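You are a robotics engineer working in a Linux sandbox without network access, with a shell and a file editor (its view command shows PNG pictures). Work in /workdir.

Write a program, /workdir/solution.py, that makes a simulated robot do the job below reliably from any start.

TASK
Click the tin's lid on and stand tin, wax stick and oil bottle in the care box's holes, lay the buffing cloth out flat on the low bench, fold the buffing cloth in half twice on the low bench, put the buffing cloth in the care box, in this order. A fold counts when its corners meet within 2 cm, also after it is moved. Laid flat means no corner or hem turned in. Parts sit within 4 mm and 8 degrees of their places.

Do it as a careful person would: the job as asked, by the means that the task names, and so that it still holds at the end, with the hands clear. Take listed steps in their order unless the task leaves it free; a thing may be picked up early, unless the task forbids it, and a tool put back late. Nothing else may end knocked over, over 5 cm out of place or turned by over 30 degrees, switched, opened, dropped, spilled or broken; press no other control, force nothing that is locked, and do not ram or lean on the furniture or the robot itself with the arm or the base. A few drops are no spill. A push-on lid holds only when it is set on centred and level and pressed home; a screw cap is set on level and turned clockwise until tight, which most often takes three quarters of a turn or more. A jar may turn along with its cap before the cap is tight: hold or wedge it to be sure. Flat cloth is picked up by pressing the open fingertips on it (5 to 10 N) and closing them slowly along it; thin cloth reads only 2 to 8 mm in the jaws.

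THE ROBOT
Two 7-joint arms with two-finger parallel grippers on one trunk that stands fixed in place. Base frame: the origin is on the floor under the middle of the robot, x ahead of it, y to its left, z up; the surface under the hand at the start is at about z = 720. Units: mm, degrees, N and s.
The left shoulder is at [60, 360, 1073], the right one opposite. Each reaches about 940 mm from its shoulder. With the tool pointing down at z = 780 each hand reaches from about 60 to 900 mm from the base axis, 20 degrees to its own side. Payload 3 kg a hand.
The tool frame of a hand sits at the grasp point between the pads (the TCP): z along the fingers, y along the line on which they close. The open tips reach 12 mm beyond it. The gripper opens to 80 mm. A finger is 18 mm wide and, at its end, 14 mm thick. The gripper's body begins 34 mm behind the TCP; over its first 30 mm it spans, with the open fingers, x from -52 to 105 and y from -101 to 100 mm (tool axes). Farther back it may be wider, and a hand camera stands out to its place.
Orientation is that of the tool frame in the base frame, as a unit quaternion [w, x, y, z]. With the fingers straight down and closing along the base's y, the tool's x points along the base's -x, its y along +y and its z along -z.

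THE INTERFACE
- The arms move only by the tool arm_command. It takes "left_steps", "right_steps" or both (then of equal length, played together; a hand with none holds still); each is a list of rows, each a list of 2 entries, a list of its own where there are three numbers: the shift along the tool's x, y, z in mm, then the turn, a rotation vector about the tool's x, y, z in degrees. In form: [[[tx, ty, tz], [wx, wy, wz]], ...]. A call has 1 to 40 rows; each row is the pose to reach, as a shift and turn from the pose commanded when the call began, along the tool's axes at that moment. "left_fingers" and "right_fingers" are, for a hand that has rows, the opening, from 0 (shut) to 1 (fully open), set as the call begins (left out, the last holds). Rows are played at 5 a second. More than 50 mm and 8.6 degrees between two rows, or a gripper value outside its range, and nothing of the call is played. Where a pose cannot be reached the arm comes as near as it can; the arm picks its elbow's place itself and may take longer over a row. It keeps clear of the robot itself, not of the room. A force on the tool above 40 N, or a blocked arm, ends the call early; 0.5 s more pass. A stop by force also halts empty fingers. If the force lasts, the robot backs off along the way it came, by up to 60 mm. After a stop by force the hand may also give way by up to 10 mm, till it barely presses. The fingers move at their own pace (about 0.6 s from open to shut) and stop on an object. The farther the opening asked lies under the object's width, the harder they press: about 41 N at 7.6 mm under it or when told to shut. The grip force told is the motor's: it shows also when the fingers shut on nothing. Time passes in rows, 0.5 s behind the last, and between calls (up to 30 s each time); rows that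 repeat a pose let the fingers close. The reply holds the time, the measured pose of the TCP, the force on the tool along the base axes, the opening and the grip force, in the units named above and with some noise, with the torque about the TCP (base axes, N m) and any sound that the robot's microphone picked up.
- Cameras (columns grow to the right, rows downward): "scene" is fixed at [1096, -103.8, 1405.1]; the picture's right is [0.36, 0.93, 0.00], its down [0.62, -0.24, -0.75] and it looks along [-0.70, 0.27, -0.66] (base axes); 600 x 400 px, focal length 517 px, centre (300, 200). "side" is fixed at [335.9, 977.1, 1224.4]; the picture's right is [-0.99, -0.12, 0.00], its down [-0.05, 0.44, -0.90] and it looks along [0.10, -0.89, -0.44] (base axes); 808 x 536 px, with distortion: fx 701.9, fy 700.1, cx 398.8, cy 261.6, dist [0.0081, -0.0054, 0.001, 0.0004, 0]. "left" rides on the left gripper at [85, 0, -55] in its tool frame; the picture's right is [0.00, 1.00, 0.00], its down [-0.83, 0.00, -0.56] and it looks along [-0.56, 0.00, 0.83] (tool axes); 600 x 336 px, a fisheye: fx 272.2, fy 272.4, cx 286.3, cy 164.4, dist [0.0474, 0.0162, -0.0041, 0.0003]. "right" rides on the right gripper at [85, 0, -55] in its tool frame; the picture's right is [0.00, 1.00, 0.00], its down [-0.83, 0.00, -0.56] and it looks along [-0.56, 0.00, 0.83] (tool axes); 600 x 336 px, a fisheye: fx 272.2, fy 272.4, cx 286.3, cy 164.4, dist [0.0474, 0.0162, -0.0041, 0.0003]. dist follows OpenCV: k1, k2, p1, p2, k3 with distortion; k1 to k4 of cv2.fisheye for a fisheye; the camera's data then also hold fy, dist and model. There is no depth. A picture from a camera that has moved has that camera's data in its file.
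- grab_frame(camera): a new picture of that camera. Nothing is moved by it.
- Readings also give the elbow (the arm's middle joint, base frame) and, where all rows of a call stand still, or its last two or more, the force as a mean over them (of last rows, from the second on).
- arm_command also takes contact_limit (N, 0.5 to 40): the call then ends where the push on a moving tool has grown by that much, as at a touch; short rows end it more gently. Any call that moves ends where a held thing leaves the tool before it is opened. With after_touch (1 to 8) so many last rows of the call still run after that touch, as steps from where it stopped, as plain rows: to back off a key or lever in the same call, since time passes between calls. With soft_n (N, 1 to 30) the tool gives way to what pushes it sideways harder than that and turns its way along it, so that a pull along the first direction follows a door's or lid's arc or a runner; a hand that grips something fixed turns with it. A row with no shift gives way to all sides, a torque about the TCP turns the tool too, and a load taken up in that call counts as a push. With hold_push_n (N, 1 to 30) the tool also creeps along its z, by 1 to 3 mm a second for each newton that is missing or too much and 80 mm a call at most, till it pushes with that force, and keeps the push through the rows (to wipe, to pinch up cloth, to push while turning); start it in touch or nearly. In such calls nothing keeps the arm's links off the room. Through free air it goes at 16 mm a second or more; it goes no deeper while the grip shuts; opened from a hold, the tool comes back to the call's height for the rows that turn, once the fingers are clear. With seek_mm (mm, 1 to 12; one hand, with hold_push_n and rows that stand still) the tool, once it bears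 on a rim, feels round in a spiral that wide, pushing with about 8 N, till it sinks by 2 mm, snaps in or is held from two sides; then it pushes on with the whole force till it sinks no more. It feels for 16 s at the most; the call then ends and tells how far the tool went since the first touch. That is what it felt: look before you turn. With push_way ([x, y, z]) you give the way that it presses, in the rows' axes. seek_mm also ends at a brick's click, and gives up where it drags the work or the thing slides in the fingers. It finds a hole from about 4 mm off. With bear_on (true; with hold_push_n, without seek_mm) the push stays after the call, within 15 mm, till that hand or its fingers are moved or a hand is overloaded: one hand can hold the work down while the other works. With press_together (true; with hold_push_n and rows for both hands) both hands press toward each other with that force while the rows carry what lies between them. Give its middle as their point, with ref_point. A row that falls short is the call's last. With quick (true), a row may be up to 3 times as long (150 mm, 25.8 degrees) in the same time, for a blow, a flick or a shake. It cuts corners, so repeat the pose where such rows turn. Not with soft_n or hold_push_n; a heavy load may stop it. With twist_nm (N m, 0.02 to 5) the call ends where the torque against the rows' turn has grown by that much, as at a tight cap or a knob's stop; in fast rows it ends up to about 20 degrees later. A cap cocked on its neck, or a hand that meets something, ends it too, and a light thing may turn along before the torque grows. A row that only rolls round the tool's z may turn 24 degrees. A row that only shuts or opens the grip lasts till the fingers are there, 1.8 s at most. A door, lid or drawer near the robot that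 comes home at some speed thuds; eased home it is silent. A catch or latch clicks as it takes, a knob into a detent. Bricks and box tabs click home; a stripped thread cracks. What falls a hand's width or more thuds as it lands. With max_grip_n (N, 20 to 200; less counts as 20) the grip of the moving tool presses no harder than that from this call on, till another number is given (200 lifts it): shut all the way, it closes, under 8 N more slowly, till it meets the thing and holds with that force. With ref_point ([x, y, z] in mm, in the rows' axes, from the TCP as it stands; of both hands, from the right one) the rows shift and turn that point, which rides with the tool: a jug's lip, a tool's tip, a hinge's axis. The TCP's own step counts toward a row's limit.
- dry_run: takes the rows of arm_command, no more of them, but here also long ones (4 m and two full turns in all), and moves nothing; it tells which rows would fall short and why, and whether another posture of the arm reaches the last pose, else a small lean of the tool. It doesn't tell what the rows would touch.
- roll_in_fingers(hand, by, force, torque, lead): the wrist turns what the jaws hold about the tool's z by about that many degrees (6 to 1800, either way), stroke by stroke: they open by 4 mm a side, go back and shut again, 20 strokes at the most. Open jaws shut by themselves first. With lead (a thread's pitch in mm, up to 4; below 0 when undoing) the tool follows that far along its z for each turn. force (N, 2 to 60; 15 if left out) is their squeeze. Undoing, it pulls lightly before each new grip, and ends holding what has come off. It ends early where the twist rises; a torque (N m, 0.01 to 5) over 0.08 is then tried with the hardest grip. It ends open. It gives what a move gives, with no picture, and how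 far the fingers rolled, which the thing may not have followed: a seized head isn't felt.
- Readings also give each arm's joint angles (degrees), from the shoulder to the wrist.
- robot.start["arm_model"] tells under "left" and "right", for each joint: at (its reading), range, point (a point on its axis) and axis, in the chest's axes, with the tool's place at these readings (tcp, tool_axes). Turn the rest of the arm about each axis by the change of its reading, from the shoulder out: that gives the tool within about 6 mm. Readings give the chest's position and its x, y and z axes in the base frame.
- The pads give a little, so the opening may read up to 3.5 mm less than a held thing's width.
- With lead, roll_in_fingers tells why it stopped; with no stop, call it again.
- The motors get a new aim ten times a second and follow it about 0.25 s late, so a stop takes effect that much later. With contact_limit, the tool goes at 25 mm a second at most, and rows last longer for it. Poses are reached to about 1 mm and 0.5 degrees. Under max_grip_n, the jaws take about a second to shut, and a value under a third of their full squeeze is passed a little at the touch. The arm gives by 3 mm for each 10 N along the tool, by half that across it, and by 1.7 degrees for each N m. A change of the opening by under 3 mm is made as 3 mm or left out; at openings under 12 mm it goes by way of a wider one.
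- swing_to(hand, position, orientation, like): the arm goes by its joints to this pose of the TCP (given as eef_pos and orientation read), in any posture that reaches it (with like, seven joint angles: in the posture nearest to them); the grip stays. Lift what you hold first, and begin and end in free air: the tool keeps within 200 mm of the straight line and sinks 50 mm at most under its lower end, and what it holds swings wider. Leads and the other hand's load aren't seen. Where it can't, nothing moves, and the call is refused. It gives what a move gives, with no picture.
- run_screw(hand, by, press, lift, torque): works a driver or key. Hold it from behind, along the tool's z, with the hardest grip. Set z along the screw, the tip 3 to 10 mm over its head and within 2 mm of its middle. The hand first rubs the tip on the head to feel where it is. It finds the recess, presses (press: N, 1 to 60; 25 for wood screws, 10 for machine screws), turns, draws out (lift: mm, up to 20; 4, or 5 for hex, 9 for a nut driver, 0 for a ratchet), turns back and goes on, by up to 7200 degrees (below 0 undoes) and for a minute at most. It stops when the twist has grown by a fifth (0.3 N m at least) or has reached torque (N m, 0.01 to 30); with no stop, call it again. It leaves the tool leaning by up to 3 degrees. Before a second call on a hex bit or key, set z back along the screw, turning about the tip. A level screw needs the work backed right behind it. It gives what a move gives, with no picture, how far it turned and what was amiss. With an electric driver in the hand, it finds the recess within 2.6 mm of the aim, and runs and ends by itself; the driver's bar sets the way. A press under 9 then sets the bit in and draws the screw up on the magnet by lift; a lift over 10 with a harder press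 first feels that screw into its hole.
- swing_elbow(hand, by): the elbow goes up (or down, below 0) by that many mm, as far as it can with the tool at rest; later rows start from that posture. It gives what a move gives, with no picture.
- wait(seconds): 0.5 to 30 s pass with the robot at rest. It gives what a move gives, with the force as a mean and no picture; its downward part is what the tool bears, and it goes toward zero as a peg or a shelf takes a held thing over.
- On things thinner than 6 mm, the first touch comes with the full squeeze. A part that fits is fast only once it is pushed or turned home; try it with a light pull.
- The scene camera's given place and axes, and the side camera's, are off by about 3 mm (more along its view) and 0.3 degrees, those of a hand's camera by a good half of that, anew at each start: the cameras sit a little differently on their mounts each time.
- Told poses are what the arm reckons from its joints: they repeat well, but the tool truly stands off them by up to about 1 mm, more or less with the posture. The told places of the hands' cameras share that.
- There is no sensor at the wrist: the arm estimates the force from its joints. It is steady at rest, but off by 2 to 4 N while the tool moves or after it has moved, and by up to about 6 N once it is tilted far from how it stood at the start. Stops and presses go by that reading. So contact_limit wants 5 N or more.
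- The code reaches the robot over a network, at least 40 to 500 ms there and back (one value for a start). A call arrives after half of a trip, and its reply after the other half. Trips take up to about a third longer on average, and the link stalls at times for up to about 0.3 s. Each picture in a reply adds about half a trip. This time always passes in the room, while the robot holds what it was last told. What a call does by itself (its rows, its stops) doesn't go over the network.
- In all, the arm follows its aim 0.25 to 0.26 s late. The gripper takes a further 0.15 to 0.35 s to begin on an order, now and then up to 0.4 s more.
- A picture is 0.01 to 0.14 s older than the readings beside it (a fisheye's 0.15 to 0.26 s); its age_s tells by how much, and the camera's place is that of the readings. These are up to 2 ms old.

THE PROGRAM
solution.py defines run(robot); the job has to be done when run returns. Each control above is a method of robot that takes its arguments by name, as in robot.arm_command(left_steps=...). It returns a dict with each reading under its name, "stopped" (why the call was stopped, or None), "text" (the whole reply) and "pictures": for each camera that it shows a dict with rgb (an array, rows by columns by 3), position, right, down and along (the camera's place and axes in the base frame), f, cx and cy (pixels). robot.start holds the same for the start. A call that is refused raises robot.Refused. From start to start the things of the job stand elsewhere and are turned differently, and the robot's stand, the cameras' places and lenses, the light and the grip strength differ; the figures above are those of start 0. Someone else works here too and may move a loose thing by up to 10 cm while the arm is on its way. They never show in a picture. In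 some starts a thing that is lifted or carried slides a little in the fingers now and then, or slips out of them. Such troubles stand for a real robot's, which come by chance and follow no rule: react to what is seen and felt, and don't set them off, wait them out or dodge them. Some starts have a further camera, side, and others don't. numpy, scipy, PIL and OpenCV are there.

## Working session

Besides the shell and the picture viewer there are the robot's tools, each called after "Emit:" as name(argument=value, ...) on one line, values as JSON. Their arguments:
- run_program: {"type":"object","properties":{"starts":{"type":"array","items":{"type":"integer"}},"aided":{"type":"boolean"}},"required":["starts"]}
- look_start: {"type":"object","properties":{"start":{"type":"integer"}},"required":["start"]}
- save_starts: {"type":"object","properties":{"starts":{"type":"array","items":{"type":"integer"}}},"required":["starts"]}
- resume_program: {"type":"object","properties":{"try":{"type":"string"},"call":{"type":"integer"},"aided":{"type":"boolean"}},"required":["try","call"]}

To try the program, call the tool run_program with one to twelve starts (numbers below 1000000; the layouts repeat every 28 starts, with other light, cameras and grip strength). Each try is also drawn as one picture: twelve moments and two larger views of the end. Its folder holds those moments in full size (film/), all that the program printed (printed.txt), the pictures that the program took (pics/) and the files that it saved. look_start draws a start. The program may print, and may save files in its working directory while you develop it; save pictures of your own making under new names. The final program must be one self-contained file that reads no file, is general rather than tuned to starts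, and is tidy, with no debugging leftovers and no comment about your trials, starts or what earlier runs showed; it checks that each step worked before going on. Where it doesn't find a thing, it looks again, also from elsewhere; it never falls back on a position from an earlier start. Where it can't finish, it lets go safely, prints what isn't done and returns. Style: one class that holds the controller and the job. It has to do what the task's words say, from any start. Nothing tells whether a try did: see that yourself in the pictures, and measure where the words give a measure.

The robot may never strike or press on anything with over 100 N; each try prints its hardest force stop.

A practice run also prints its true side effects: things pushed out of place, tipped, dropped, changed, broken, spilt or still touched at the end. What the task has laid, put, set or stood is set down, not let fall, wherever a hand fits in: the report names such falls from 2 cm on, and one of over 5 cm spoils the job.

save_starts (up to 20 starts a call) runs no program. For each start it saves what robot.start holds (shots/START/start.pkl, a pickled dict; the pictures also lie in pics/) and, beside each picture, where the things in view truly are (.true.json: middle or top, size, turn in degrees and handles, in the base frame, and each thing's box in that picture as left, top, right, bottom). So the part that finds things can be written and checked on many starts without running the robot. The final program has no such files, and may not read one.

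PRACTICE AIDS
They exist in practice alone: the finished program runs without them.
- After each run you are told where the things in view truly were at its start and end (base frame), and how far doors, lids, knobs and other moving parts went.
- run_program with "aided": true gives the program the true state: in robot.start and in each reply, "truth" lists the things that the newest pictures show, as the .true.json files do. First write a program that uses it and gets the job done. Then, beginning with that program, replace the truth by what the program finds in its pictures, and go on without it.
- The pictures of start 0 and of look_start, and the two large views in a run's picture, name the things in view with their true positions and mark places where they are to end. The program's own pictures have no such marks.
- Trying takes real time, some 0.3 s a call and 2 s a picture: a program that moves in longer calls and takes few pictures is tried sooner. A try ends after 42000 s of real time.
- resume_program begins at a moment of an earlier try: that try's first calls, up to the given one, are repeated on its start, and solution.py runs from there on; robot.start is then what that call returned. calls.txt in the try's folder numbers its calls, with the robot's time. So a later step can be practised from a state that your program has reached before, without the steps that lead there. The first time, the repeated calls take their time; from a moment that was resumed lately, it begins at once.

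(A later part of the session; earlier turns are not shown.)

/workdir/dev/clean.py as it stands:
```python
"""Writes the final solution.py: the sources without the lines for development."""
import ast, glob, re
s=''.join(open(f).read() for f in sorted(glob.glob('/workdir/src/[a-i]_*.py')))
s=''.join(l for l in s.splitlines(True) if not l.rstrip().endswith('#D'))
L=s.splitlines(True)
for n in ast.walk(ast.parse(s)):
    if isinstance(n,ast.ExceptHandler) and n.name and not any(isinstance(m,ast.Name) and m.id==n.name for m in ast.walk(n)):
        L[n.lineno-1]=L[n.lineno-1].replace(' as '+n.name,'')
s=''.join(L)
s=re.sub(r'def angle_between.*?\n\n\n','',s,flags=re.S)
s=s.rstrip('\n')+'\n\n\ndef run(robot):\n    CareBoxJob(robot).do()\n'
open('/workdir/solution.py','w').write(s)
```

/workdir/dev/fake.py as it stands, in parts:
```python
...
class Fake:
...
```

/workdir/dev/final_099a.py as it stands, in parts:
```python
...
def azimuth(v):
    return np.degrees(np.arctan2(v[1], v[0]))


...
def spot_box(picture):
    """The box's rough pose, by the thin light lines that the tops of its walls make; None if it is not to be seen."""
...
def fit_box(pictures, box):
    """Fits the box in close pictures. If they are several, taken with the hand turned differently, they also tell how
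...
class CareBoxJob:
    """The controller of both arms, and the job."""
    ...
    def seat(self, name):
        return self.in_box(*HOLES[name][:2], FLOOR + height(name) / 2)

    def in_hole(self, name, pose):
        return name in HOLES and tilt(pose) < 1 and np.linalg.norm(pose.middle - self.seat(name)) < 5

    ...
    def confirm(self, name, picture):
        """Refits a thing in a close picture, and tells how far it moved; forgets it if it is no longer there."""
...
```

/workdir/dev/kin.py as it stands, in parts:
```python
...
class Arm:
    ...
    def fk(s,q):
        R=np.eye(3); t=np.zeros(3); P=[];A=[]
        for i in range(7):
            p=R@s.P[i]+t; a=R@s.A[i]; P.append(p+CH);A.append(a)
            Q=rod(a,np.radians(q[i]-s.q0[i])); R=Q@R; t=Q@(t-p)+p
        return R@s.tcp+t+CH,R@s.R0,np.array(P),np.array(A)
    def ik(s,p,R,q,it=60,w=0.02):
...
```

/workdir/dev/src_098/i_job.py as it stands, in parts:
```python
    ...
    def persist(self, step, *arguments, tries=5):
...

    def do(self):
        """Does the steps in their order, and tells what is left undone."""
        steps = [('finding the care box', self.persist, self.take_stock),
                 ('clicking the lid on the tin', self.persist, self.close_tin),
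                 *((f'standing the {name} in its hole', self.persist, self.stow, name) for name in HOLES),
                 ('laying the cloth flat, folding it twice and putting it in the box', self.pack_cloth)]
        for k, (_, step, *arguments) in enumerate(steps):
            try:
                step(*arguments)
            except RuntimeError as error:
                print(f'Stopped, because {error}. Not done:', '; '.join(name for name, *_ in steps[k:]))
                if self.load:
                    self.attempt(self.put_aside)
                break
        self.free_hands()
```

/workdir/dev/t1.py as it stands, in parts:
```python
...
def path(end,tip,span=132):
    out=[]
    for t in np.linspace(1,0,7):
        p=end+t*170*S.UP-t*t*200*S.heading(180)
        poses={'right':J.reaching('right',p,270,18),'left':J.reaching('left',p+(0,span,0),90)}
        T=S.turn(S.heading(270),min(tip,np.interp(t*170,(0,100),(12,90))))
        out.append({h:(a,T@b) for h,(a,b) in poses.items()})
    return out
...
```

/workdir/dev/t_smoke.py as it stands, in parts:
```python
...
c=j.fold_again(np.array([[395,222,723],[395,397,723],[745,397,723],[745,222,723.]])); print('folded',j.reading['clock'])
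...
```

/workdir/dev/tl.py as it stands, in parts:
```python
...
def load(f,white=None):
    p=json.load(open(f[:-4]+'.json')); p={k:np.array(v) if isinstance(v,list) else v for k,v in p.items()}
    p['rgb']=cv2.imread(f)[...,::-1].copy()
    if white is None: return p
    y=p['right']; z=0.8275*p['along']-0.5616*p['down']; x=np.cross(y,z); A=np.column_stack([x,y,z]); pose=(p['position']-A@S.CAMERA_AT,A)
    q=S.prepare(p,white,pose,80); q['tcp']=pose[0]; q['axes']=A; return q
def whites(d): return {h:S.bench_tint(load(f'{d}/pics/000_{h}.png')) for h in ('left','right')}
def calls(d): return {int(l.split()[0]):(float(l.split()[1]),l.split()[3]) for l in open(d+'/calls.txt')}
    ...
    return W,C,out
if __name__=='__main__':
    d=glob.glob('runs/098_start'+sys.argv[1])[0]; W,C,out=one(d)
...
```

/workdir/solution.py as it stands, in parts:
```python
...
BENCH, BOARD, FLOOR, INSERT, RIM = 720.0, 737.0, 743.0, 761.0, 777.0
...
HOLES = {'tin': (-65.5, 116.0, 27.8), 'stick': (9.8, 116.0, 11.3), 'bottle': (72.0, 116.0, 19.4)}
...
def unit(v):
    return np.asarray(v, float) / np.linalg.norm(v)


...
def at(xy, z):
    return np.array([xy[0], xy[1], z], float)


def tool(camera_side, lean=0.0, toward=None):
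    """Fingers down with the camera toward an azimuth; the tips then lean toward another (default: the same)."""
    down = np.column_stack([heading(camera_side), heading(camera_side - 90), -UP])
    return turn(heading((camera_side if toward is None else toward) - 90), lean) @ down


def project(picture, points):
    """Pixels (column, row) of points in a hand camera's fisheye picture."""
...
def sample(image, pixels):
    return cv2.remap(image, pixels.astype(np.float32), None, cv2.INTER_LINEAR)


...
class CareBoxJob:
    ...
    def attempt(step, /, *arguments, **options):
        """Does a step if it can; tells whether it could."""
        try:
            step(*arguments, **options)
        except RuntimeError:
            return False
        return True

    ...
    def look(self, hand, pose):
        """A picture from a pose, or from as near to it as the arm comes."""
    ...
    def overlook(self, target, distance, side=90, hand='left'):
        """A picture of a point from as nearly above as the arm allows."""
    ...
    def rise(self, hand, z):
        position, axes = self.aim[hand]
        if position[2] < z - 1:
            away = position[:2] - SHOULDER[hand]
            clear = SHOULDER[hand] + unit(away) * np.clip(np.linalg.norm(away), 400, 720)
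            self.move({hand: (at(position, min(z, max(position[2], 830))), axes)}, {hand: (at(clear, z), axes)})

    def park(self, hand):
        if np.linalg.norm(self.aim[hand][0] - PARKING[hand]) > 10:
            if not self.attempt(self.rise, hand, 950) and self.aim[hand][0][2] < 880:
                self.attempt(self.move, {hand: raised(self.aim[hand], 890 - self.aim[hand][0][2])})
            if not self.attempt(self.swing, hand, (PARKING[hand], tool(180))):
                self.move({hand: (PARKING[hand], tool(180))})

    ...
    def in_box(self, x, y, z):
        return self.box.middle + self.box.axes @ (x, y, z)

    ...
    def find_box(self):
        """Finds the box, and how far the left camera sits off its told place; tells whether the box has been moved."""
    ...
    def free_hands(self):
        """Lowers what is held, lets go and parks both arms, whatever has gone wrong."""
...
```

```bash
cd /workdir; cat > dev/t_holes.py <<'E'
import sys; sys.path.insert(0,'dev')
from tl import *
from types import SimpleNamespace as N
def run(d):
    W=whites(d)
    fs=sorted((f for f in glob.glob(d+'/pics/*_left.png') if not os.path.basename(f).startswith('000')),key=lambda f:int(os.path.basename(f).split('_')[0]))
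    info=[]
    for f in fs:
        p=json.load(open(f[:-4]+'.json')); al,dn,y=map(np.array,(p['along'],p['down'],p['right']))
        z=0.8275*al-0.5616*dn; x=np.cross(y,z); A=np.column_stack([x,y,z]); tcp=np.array(p['position'])-A@S.CAMERA_AT
        info.append((f,tcp,z,S.azimuth(x)%360))
    out=[]; box=None; err=np.zeros(2)
    for k in range(len(info)-2):
        t=info[k:k+3]
        if all(z[2]<-.995 and abs(tcp[2]-911)<5 and abs(az-s)<4 for (f,tcp,z,az),s in zip(t,(235,145,55))):
            pics=[load(f,W['left']) for f,*_ in t]
            if box is None: box=S.spot_box(load(info[k-1][0],W['left']))
            box,e,contrast=S.fit_box(pics,box)
            for p in pics: p['position']=p['position']+e[0]*p['right']+e[1]*p['down']
            line=f'{d[-3:]} {os.path.basename(t[0][0])[:4]} c{contrast:.2f}'
            for i,p in enumerate(pics):
                j=S.CareBoxJob.__new__(S.CareBoxJob); j.box=box
                j.things={n:N(middle=j.seat(n),axes=box.axes) for n in S.HOLES}
                line+=' |'
                for n in S.HOLES:
                    try:
                        m=j.confirm(n,p); line+=f' {n[0]} {m:4.1f}/{j.things[n].match:.2f}'+('' if j.in_hole(n,j.things[n]) else '!')
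                    except RuntimeError: line+=f' {n[0]} ---GONE--'
            out.append(line)
    return out
if __name__=='__main__':
    ds=sorted(glob.glob('runs/098_start*'))+sorted(d for d in glob.glob('runs/09[1-7]_start*'))
    with Pool(8) as P:
        def safe(r):
            try: return r.get(200)
            except Exception as x: return ['ERR '+repr(x)[:80]]
        rs=[P.apply_async(run,(d,)) for d in ds[:10]]
        for r in rs: print(*safe(r),sep='\n')
E
time OMP_NUM_THREADS=1 python dev/t_holes.py; ls -d runs/09*; nproc
```

```text
308 006_ c0.78 | t ---GONE-- s ---GONE-- b ---GONE-- | t ---GONE-- s ---GONE-- b ---GONE-- | t ---GONE-- s ---GONE-- b ---GONE--
309 006_ c0.79 | t ---GONE-- s ---GONE-- b ---GONE-- | t ---GONE-- s ---GONE-- b ---GONE-- | t ---GONE-- s ---GONE-- b ---GONE--
309 346_ c0.70 | t  2.7/0.99 s  2.3/0.59 b  0.8/0.42 | t  2.2/0.99 s  1.9/0.61 b  0.5/0.34 | t  3.9/0.95 s  0.6/0.60 b  0.6/0.41
310 008_ c0.84 | t ---GONE-- s ---GONE-- b ---GONE-- | t ---GONE-- s ---GONE-- b ---GONE-- | t ---GONE-- s ---GONE-- b ---GONE--
310 774_ c0.78 | t  0.6/0.95 s  2.4/0.61 b  1.4/0.41 | t  0.9/0.98 s  1.9/0.62 b  0.9/0.37 | t  1.5/0.93 s  0.9/0.61 b  0.6/0.42
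311 006_ c0.82 | t ---GONE-- s ---GONE-- b ---GONE-- | t ---GONE-- s ---GONE-- b ---GONE-- | t ---GONE-- s ---GONE-- b ---GONE--
311 131_ c0.82 | t  1.9/0.98 s ---GONE-- b ---GONE-- | t  1.1/0.99 s ---GONE-- b ---GONE-- | t  1.5/0.95 s ---GONE-- b ---GONE--
311 448_ c0.77 | t  1.8/0.97 s  2.1/0.61 b  0.7/0.42 | t  0.9/0.98 s  0.5/0.60 b  0.7/0.35 | t  1.6/0.94 s  1.6/0.57 b  0.5/0.42
311 818_ c0.75 | t  2.0/0.98 s  2.5/0.60 b  0.9/0.42 | t  1.1/0.99 s  0.4/0.60 b  0.5/0.35 | t  1.8/0.94 s  1.6/0.56 b  0.7/0.42
312 006_ c0.80 | t ---GONE-- s ---GONE-- b ---GONE-- | t ---GONE-- s ---GONE-- b ---GONE-- | t ---GONE-- s ---GONE-- b ---GONE--
312 423_ c0.72 | t  0.7/0.94 s  1.8/0.59 b  0.6/0.41 | t  1.8/0.98 s  2.0/0.61 b  1.1/0.34 | t  2.2/0.92 s  1.1/0.59 b  1.8/0.41
313 006_ c0.85 | t ---GONE-- s ---GONE-- b ---GONE-- | t ---GONE-- s ---GONE-- b ---GONE-- | t ---GONE-- s ---GONE-- b ---GONE--
314 006_ c0.81 | t ---GONE-- s ---GONE-- b ---GONE-- | t ---GONE-- s ---GONE-- b ---GONE-- | t ---GONE-- s ---GONE-- b ---GONE--
314 729_ c0.75 | t  0.6/0.93 s  2.0/0.56 b  1.7/0.33 | t  1.3/0.95 s  1.6/0.58 b  0.9/0.31 | t  1.7/0.90 s  0.4/0.58 b  1.4/0.31
315 006_ c0.80 | t ---GONE-- s ---GONE-- b ---GONE-- | t ---GONE-- s ---GONE-- b ---GONE-- | t ---GONE-- s ---GONE-- b ---GONE--
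316 006_ c0.77 | t ---GONE-- s ---GONE-- b ---GONE-- | t ---GONE-- s ---GONE-- b ---GONE-- | t ---GONE-- s ---GONE-- b ---GONE--
316 095_ c0.76 | t  1.5/0.98 s  1.3/0.60 b ---GONE-- | t  0.7/0.99 s  2.5/0.61 b ---GONE-- | t  0.9/0.95 s  2.0/0.59 b ---GONE--
317 006_ c0.80 | t ---GONE-- s ---GONE-- b ---GONE-- | t ---GONE-- s ---GONE-- b ---GONE-- | t ---GONE-- s ---GONE-- b ---GONE--
runs/090_start234
runs/091_start252
runs/091_start254
runs/091_start255
runs/091_start256
runs/091_start257
runs/091_start258
runs/091_start260
runs/091_start261
runs/091_start263
runs/091_start264
runs/091_start269
runs/091_start273
runs/092_start273
runs/093_start0
runs/093_start11
runs/093_start17
runs/093_start2
runs/093_start3
runs/093_start4
runs/093_start5
runs/093_start6
runs/093_start8
runs/093_start9
runs/094_start280
runs/094_start282
runs/094_start283
runs/094_start284
runs/094_start285
runs/094_start286
runs/094_start288
runs/094_start289
runs/094_start291
runs/094_start297
runs/094_start299
runs/094_start304
runs/095_start0
runs/096_start1
runs/097_start280
runs/098_start308
runs/098_start309
runs/098_start310
runs/098_start311
runs/098_start312
runs/098_start313
runs/098_start314
runs/098_start315
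runs/098_start316
runs/098_start317
2
real	0m16.210s
user	0m28.575s
sys	0m1.959s
```

```bash
cd /workdir; python - <<'E'
def sub(f,a,b):
    s=open(f).read(); assert s.count(a)==1,(f,a,s.count(a)); open(f,'w').write(s.replace(a,b))
sub('src/i_job.py','''    def do(self):
''','''    def check_holes(self):
        """Sees that the things still stand in their holes, and puts back what has been knocked out."""
        self.rise('left', 950)
        self.find_box()
        picture = self.look('left', (self.in_box(5, 116, INSERT + 150), tool(145)))
        for name in HOLES:
            if self.attempt(self.confirm, name, picture) and not self.in_hole(name, self.things[name]):
                del self.things[name]
        for name in HOLES:
            self.persist(self.stow, name)

    def do(self):
''')
sub('src/i_job.py','''putting it in the box', self.pack_cloth)]''','''putting it in the box', self.pack_cloth),
                 ('making sure that the things still stand in their holes', self.check_holes)]''')
E
python dev/clean.py; python -m py_compile solution.py; python dev/names.py; python dev/t_smoke.py
cat > dev/t_holes2.py <<'E'
import sys; sys.path.insert(0,'dev')
from tl import *
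from types import SimpleNamespace as N
from fake import Fake, Rot
class F(Fake):
    def swing_to(s,hand,position,orientation,like):
        w,x,y,z=orientation; R=Rot.from_quat([x,y,z,w]).as_matrix(); s.q[hand]=s.arm[hand].ik(np.array(position),R,like)[0]; s.c[hand]=s.arm[hand].fk(s.q[hand])[:2]; return s.reply()
    def swing_elbow(s,hand,by): return s.reply()
    def reply(s):
        r=Fake.reply(s); r['stopped']=None; return r
def first_box(d,W):
    fs=sorted((f for f in glob.glob(d+'/pics/*_left.png') if not os.path.basename(f).startswith('000')),key=lambda f:int(os.path.basename(f).split('_')[0]))
    return S.spot_box(load(fs[0],W['left'])),fs
for s,n in (('309',346),('310',774),('311',818),('312',423),('314',729),('316',95),('311',131)):
    d='runs/098_start'+s; W=whites(d); box,fs=first_box(d,W)
    k=[int(os.path.basename(f).split('_')[0]) for f in fs].index(n); raw=fs[k:k+3]
    box=S.fit_box([load(f,W['left']) for f in raw],box)[0]
    j=S.CareBoxJob(F(0)); j.box=box; j.bench=S.at(box.middle,720); j.things={m:N(middle=j.seat(m),axes=box.axes) for m in S.HOLES}
    j.park('right'); j.overlook.__func__
    seq=iter(raw+[raw[1]])
    def picture(hand):
        p=load(next(seq),W['left']); e=j.camera_error['left']; p['position']=p['position']+e[0]*p['right']+e[1]*p['down']; return p
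    real=j.picture; j.picture=lambda hand: None
    j.overlook(j.in_box(105,45,749),200); j.picture=picture
    looked=[]
    def survey(names,around=None):
        looked.extend(names); j.things.update({m:N(middle=j.seat(m),axes=box.axes) for m in names})
    j.survey=survey; t=j.reading['clock']
    j.check_holes(); j.free_hands(); print(s,n,'looked for again:',looked,'robot s %.0f'%(j.reading['clock']-t))
print('--- 316, later pictures with the bottle hole in view')
d='runs/098_start316'; W=whites(d); box,fs=first_box(d,W); C=calls(d)
k=[int(os.path.basename(f).split('_')[0]) for f in fs].index(95)
box,e,_=S.fit_box([load(f,W['left']) for f in fs[k:k+3]],box)
j=S.CareBoxJob.__new__(S.CareBoxJob); j.box=box; rows=[]
for f in fs[k+3:]:
    p=load(f); seat=j.seat('bottle'); dist=np.linalg.norm(p['position']-seat); sight=S.unit(seat-p['position'])
    if dist<420 and sight@p['along']>.75:
        p=load(f,W['left']); p['position']=p['position']+e[0]*p['right']+e[1]*p['down']; px=S.project(p,seat[None])
        if S.sample(p['clear'],px)[0]<.9: continue
        j.things={m:N(middle=j.seat(m),axes=box.axes) for m in S.HOLES}
        try: m=j.confirm('bottle',p); v='%.1f/%.2f %s'%(m,j.things['bottle'].match,'in' if j.in_hole('bottle',j.things['bottle']) else 'OUT')
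        except RuntimeError: v='GONE'
        print(os.path.basename(f),round(dist),v)
E
time OMP_NUM_THREADS=1 timeout 200 python dev/t_holes2.py
```

```text
missing attrs set() unused methods set()
unused globals {'run'}
folded 39.1
boxed 71.6 True
309 346 looked for again: [] robot s 21
310 774 looked for again: [] robot s 21
311 818 looked for again: [] robot s 21
312 423 looked for again: [] robot s 21
314 729 looked for again: [] robot s 20
316 95 looked for again: ['bottle'] robot s 21
311 131 looked for again: ['stick', 'bottle'] robot s 21
--- 316, later pictures with the bottle hole in view
Traceback (most recent call last):
  File "/workdir/dev/t_holes2.py", line 39, in <module>
    if S.sample(p['clear'],px)[0]<.9: continue
       ~~~~~~~~^^^^^^^^^^^^^^^
  File "/workdir/solution.py", line 130, in sample
    return cv2.remap(image, pixels.astype(np.float32), None, cv2.INTER_LINEAR)
           ~~~~~~~~~^^^^^^^^^^^^^^^^^^^^^^^^^^^^^^^^^^^^^^^^^^^^^^^^^^^^^^^^^^
cv2.error: OpenCV(4.12.0) /io/opencv/modules/imgproc/src/imgwarp.cpp:1821: error: (-215:Assertion failed) ((map1.type() == CV_32FC2 || map1.type() == CV_16SC2) && map2.empty()) || (map1.type() == CV_32FC1 && map2.type() == CV_32FC1) in function 'remap'


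real	0m9.081s
user	0m8.597s
sys	0m0.506s
```

```bash
cd /workdir; sed -i "s/px=S.project(p,seat\[None\])/px=S.project(p,seat[None,None])/; s/S.sample(p\['clear'\],px)\[0\]<.9/S.sample(p['clear'],px)[0,0]<.9/" dev/t_holes2.py; OMP_NUM_THREADS=1 timeout 200 python dev/t_holes2.py | sed -n '8,200p' | paste -sd'|' ; grep -n grab_frame runs/098_start316/calls.txt | awk '$2>255 && $2<345' | head -40
```

```text
--- 316, later pictures with the bottle hole in view|104_left.png 345 GONE|107_left.png 335 53.3/0.24 OUT|111_left.png 380 GONE|163_left.png 327 GONE|180_left.png 149 GONE|188_left.png 169 1.2/0.46 in
157:157 263.3 s grab_frame
159:159 268.1 s grab_frame
161:161 270.2 s grab_frame
170:170 295.4 s grab_frame
173:173 299.4 s grab_frame
175:175 301.5 s grab_frame
177:177 304.0 s grab_frame
185:185 324.7 s grab_frame
187:187 329.0 s grab_frame
```

```bash
cd /workdir; grep -n -i "log(\|DEV\|dev_\|#D\|open(\|pickle\|truth\|print(\|trial\|start [0-9]" solution.py; grep -n "^class \|^def run\|^import\|^from" solution.py; tail -45 solution.py; awk 'length>135' solution.py | wc -l; diff dev/final_098.py solution.py | grep -c '^[<>]'
```

```text
194:    """log(red / green) and log(blue / green) of each pixel."""
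195:    logs = np.log(cv2.GaussianBlur(rgb.astype(np.float32), (0, 0), 0.6) + 6)
387:    view = np.log(sample(shades(picture)[1], pixels) + 10)
497:    light = np.log(picture['rgb'][..., 1:].sum(2, dtype=np.float32) + 5) - 3 * (evidence(picture, 'cloth') < 0)
544:    light = np.log(sample(picture['rgb'].sum(2, dtype=np.float32), project(picture, plane)) + 5)
1773:                print(f'Stopped, because {error}. Not done:', '; '.join(name for name, *_ in steps[k:]))
3:import time
4:from functools import lru_cache
5:from types import SimpleNamespace
7:import cv2
8:import numpy as np
9:from scipy.optimize import minimize
10:from scipy.spatial.transform import Rotation
569:class CareBoxJob:
1780:def run(robot):
        if self.load and (self.load.hand == 'right' or self.load.name == 'lid'):
            self.put_aside()
        self.take_stock()
        if self.load:
            self.put_aside()

    def persist(self, step, *arguments, tries=5):
        for _ in range(tries - 1):
            try:
                return step(*arguments)
            except RuntimeError:
                self.attempt(self.recover)
        return step(*arguments)

    def check_holes(self):
        """Sees that the things still stand in their holes, and puts back what has been knocked out."""
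        self.rise('left', 950)
        self.find_box()
        picture = self.look('left', (self.in_box(5, 116, INSERT + 150), tool(145)))
        for name in HOLES:
            if self.attempt(self.confirm, name, picture) and not self.in_hole(name, self.things[name]):
                del self.things[name]
        for name in HOLES:
            self.persist(self.stow, name)

    def do(self):
        """Does the steps in their order, and tells what is left undone."""
        steps = [('finding the care box', self.persist, self.take_stock),
                 ('clicking the lid on the tin', self.persist, self.close_tin),
                 *((f'standing the {name} in its hole', self.persist, self.stow, name) for name in HOLES),
                 ('laying the cloth flat, folding it twice and putting it in the box', self.pack_cloth),
                 ('making sure that the things still stand in their holes', self.check_holes)]
        for k, (_, step, *arguments) in enumerate(steps):
            try:
                step(*arguments)
            except RuntimeError as error:
                print(f'Stopped, because {error}. Not done:', '; '.join(name for name, *_ in steps[k:]))
                if self.load:
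                    self.attempt(self.put_aside)
                break
        self.free_hands()


def run(robot):
    CareBoxJob(robot).do()
2
29
```

```bash
cd /workdir; sed "s/dist<420 and sight@p\['along'\]>.75/dist<520 and sight@p['along']>.55/" dev/t_holes2.py > dev/t_holes3.py; OMP_NUM_THREADS=1 timeout 200 python dev/t_holes3.py | sed -n '8,200p' | paste -sd'|'; cp solution.py dev/final_099.py; python -c "import solution; print(solution.PATIENCE, callable(solution.run))"
```

```text
--- 316, later pictures with the bottle hole in view|104_left.png 345 GONE|107_left.png 335 53.3/0.24 OUT|111_left.png 380 GONE|118_left.png 275 GONE|128_left.png 276 GONE|139_left.png 276 GONE|163_left.png 327 GONE|180_left.png 149 GONE|188_left.png 169 1.2/0.46 in|285_left.png 432 GONE|361_left.png 462 9.3/0.08 OUT
34000 True
```

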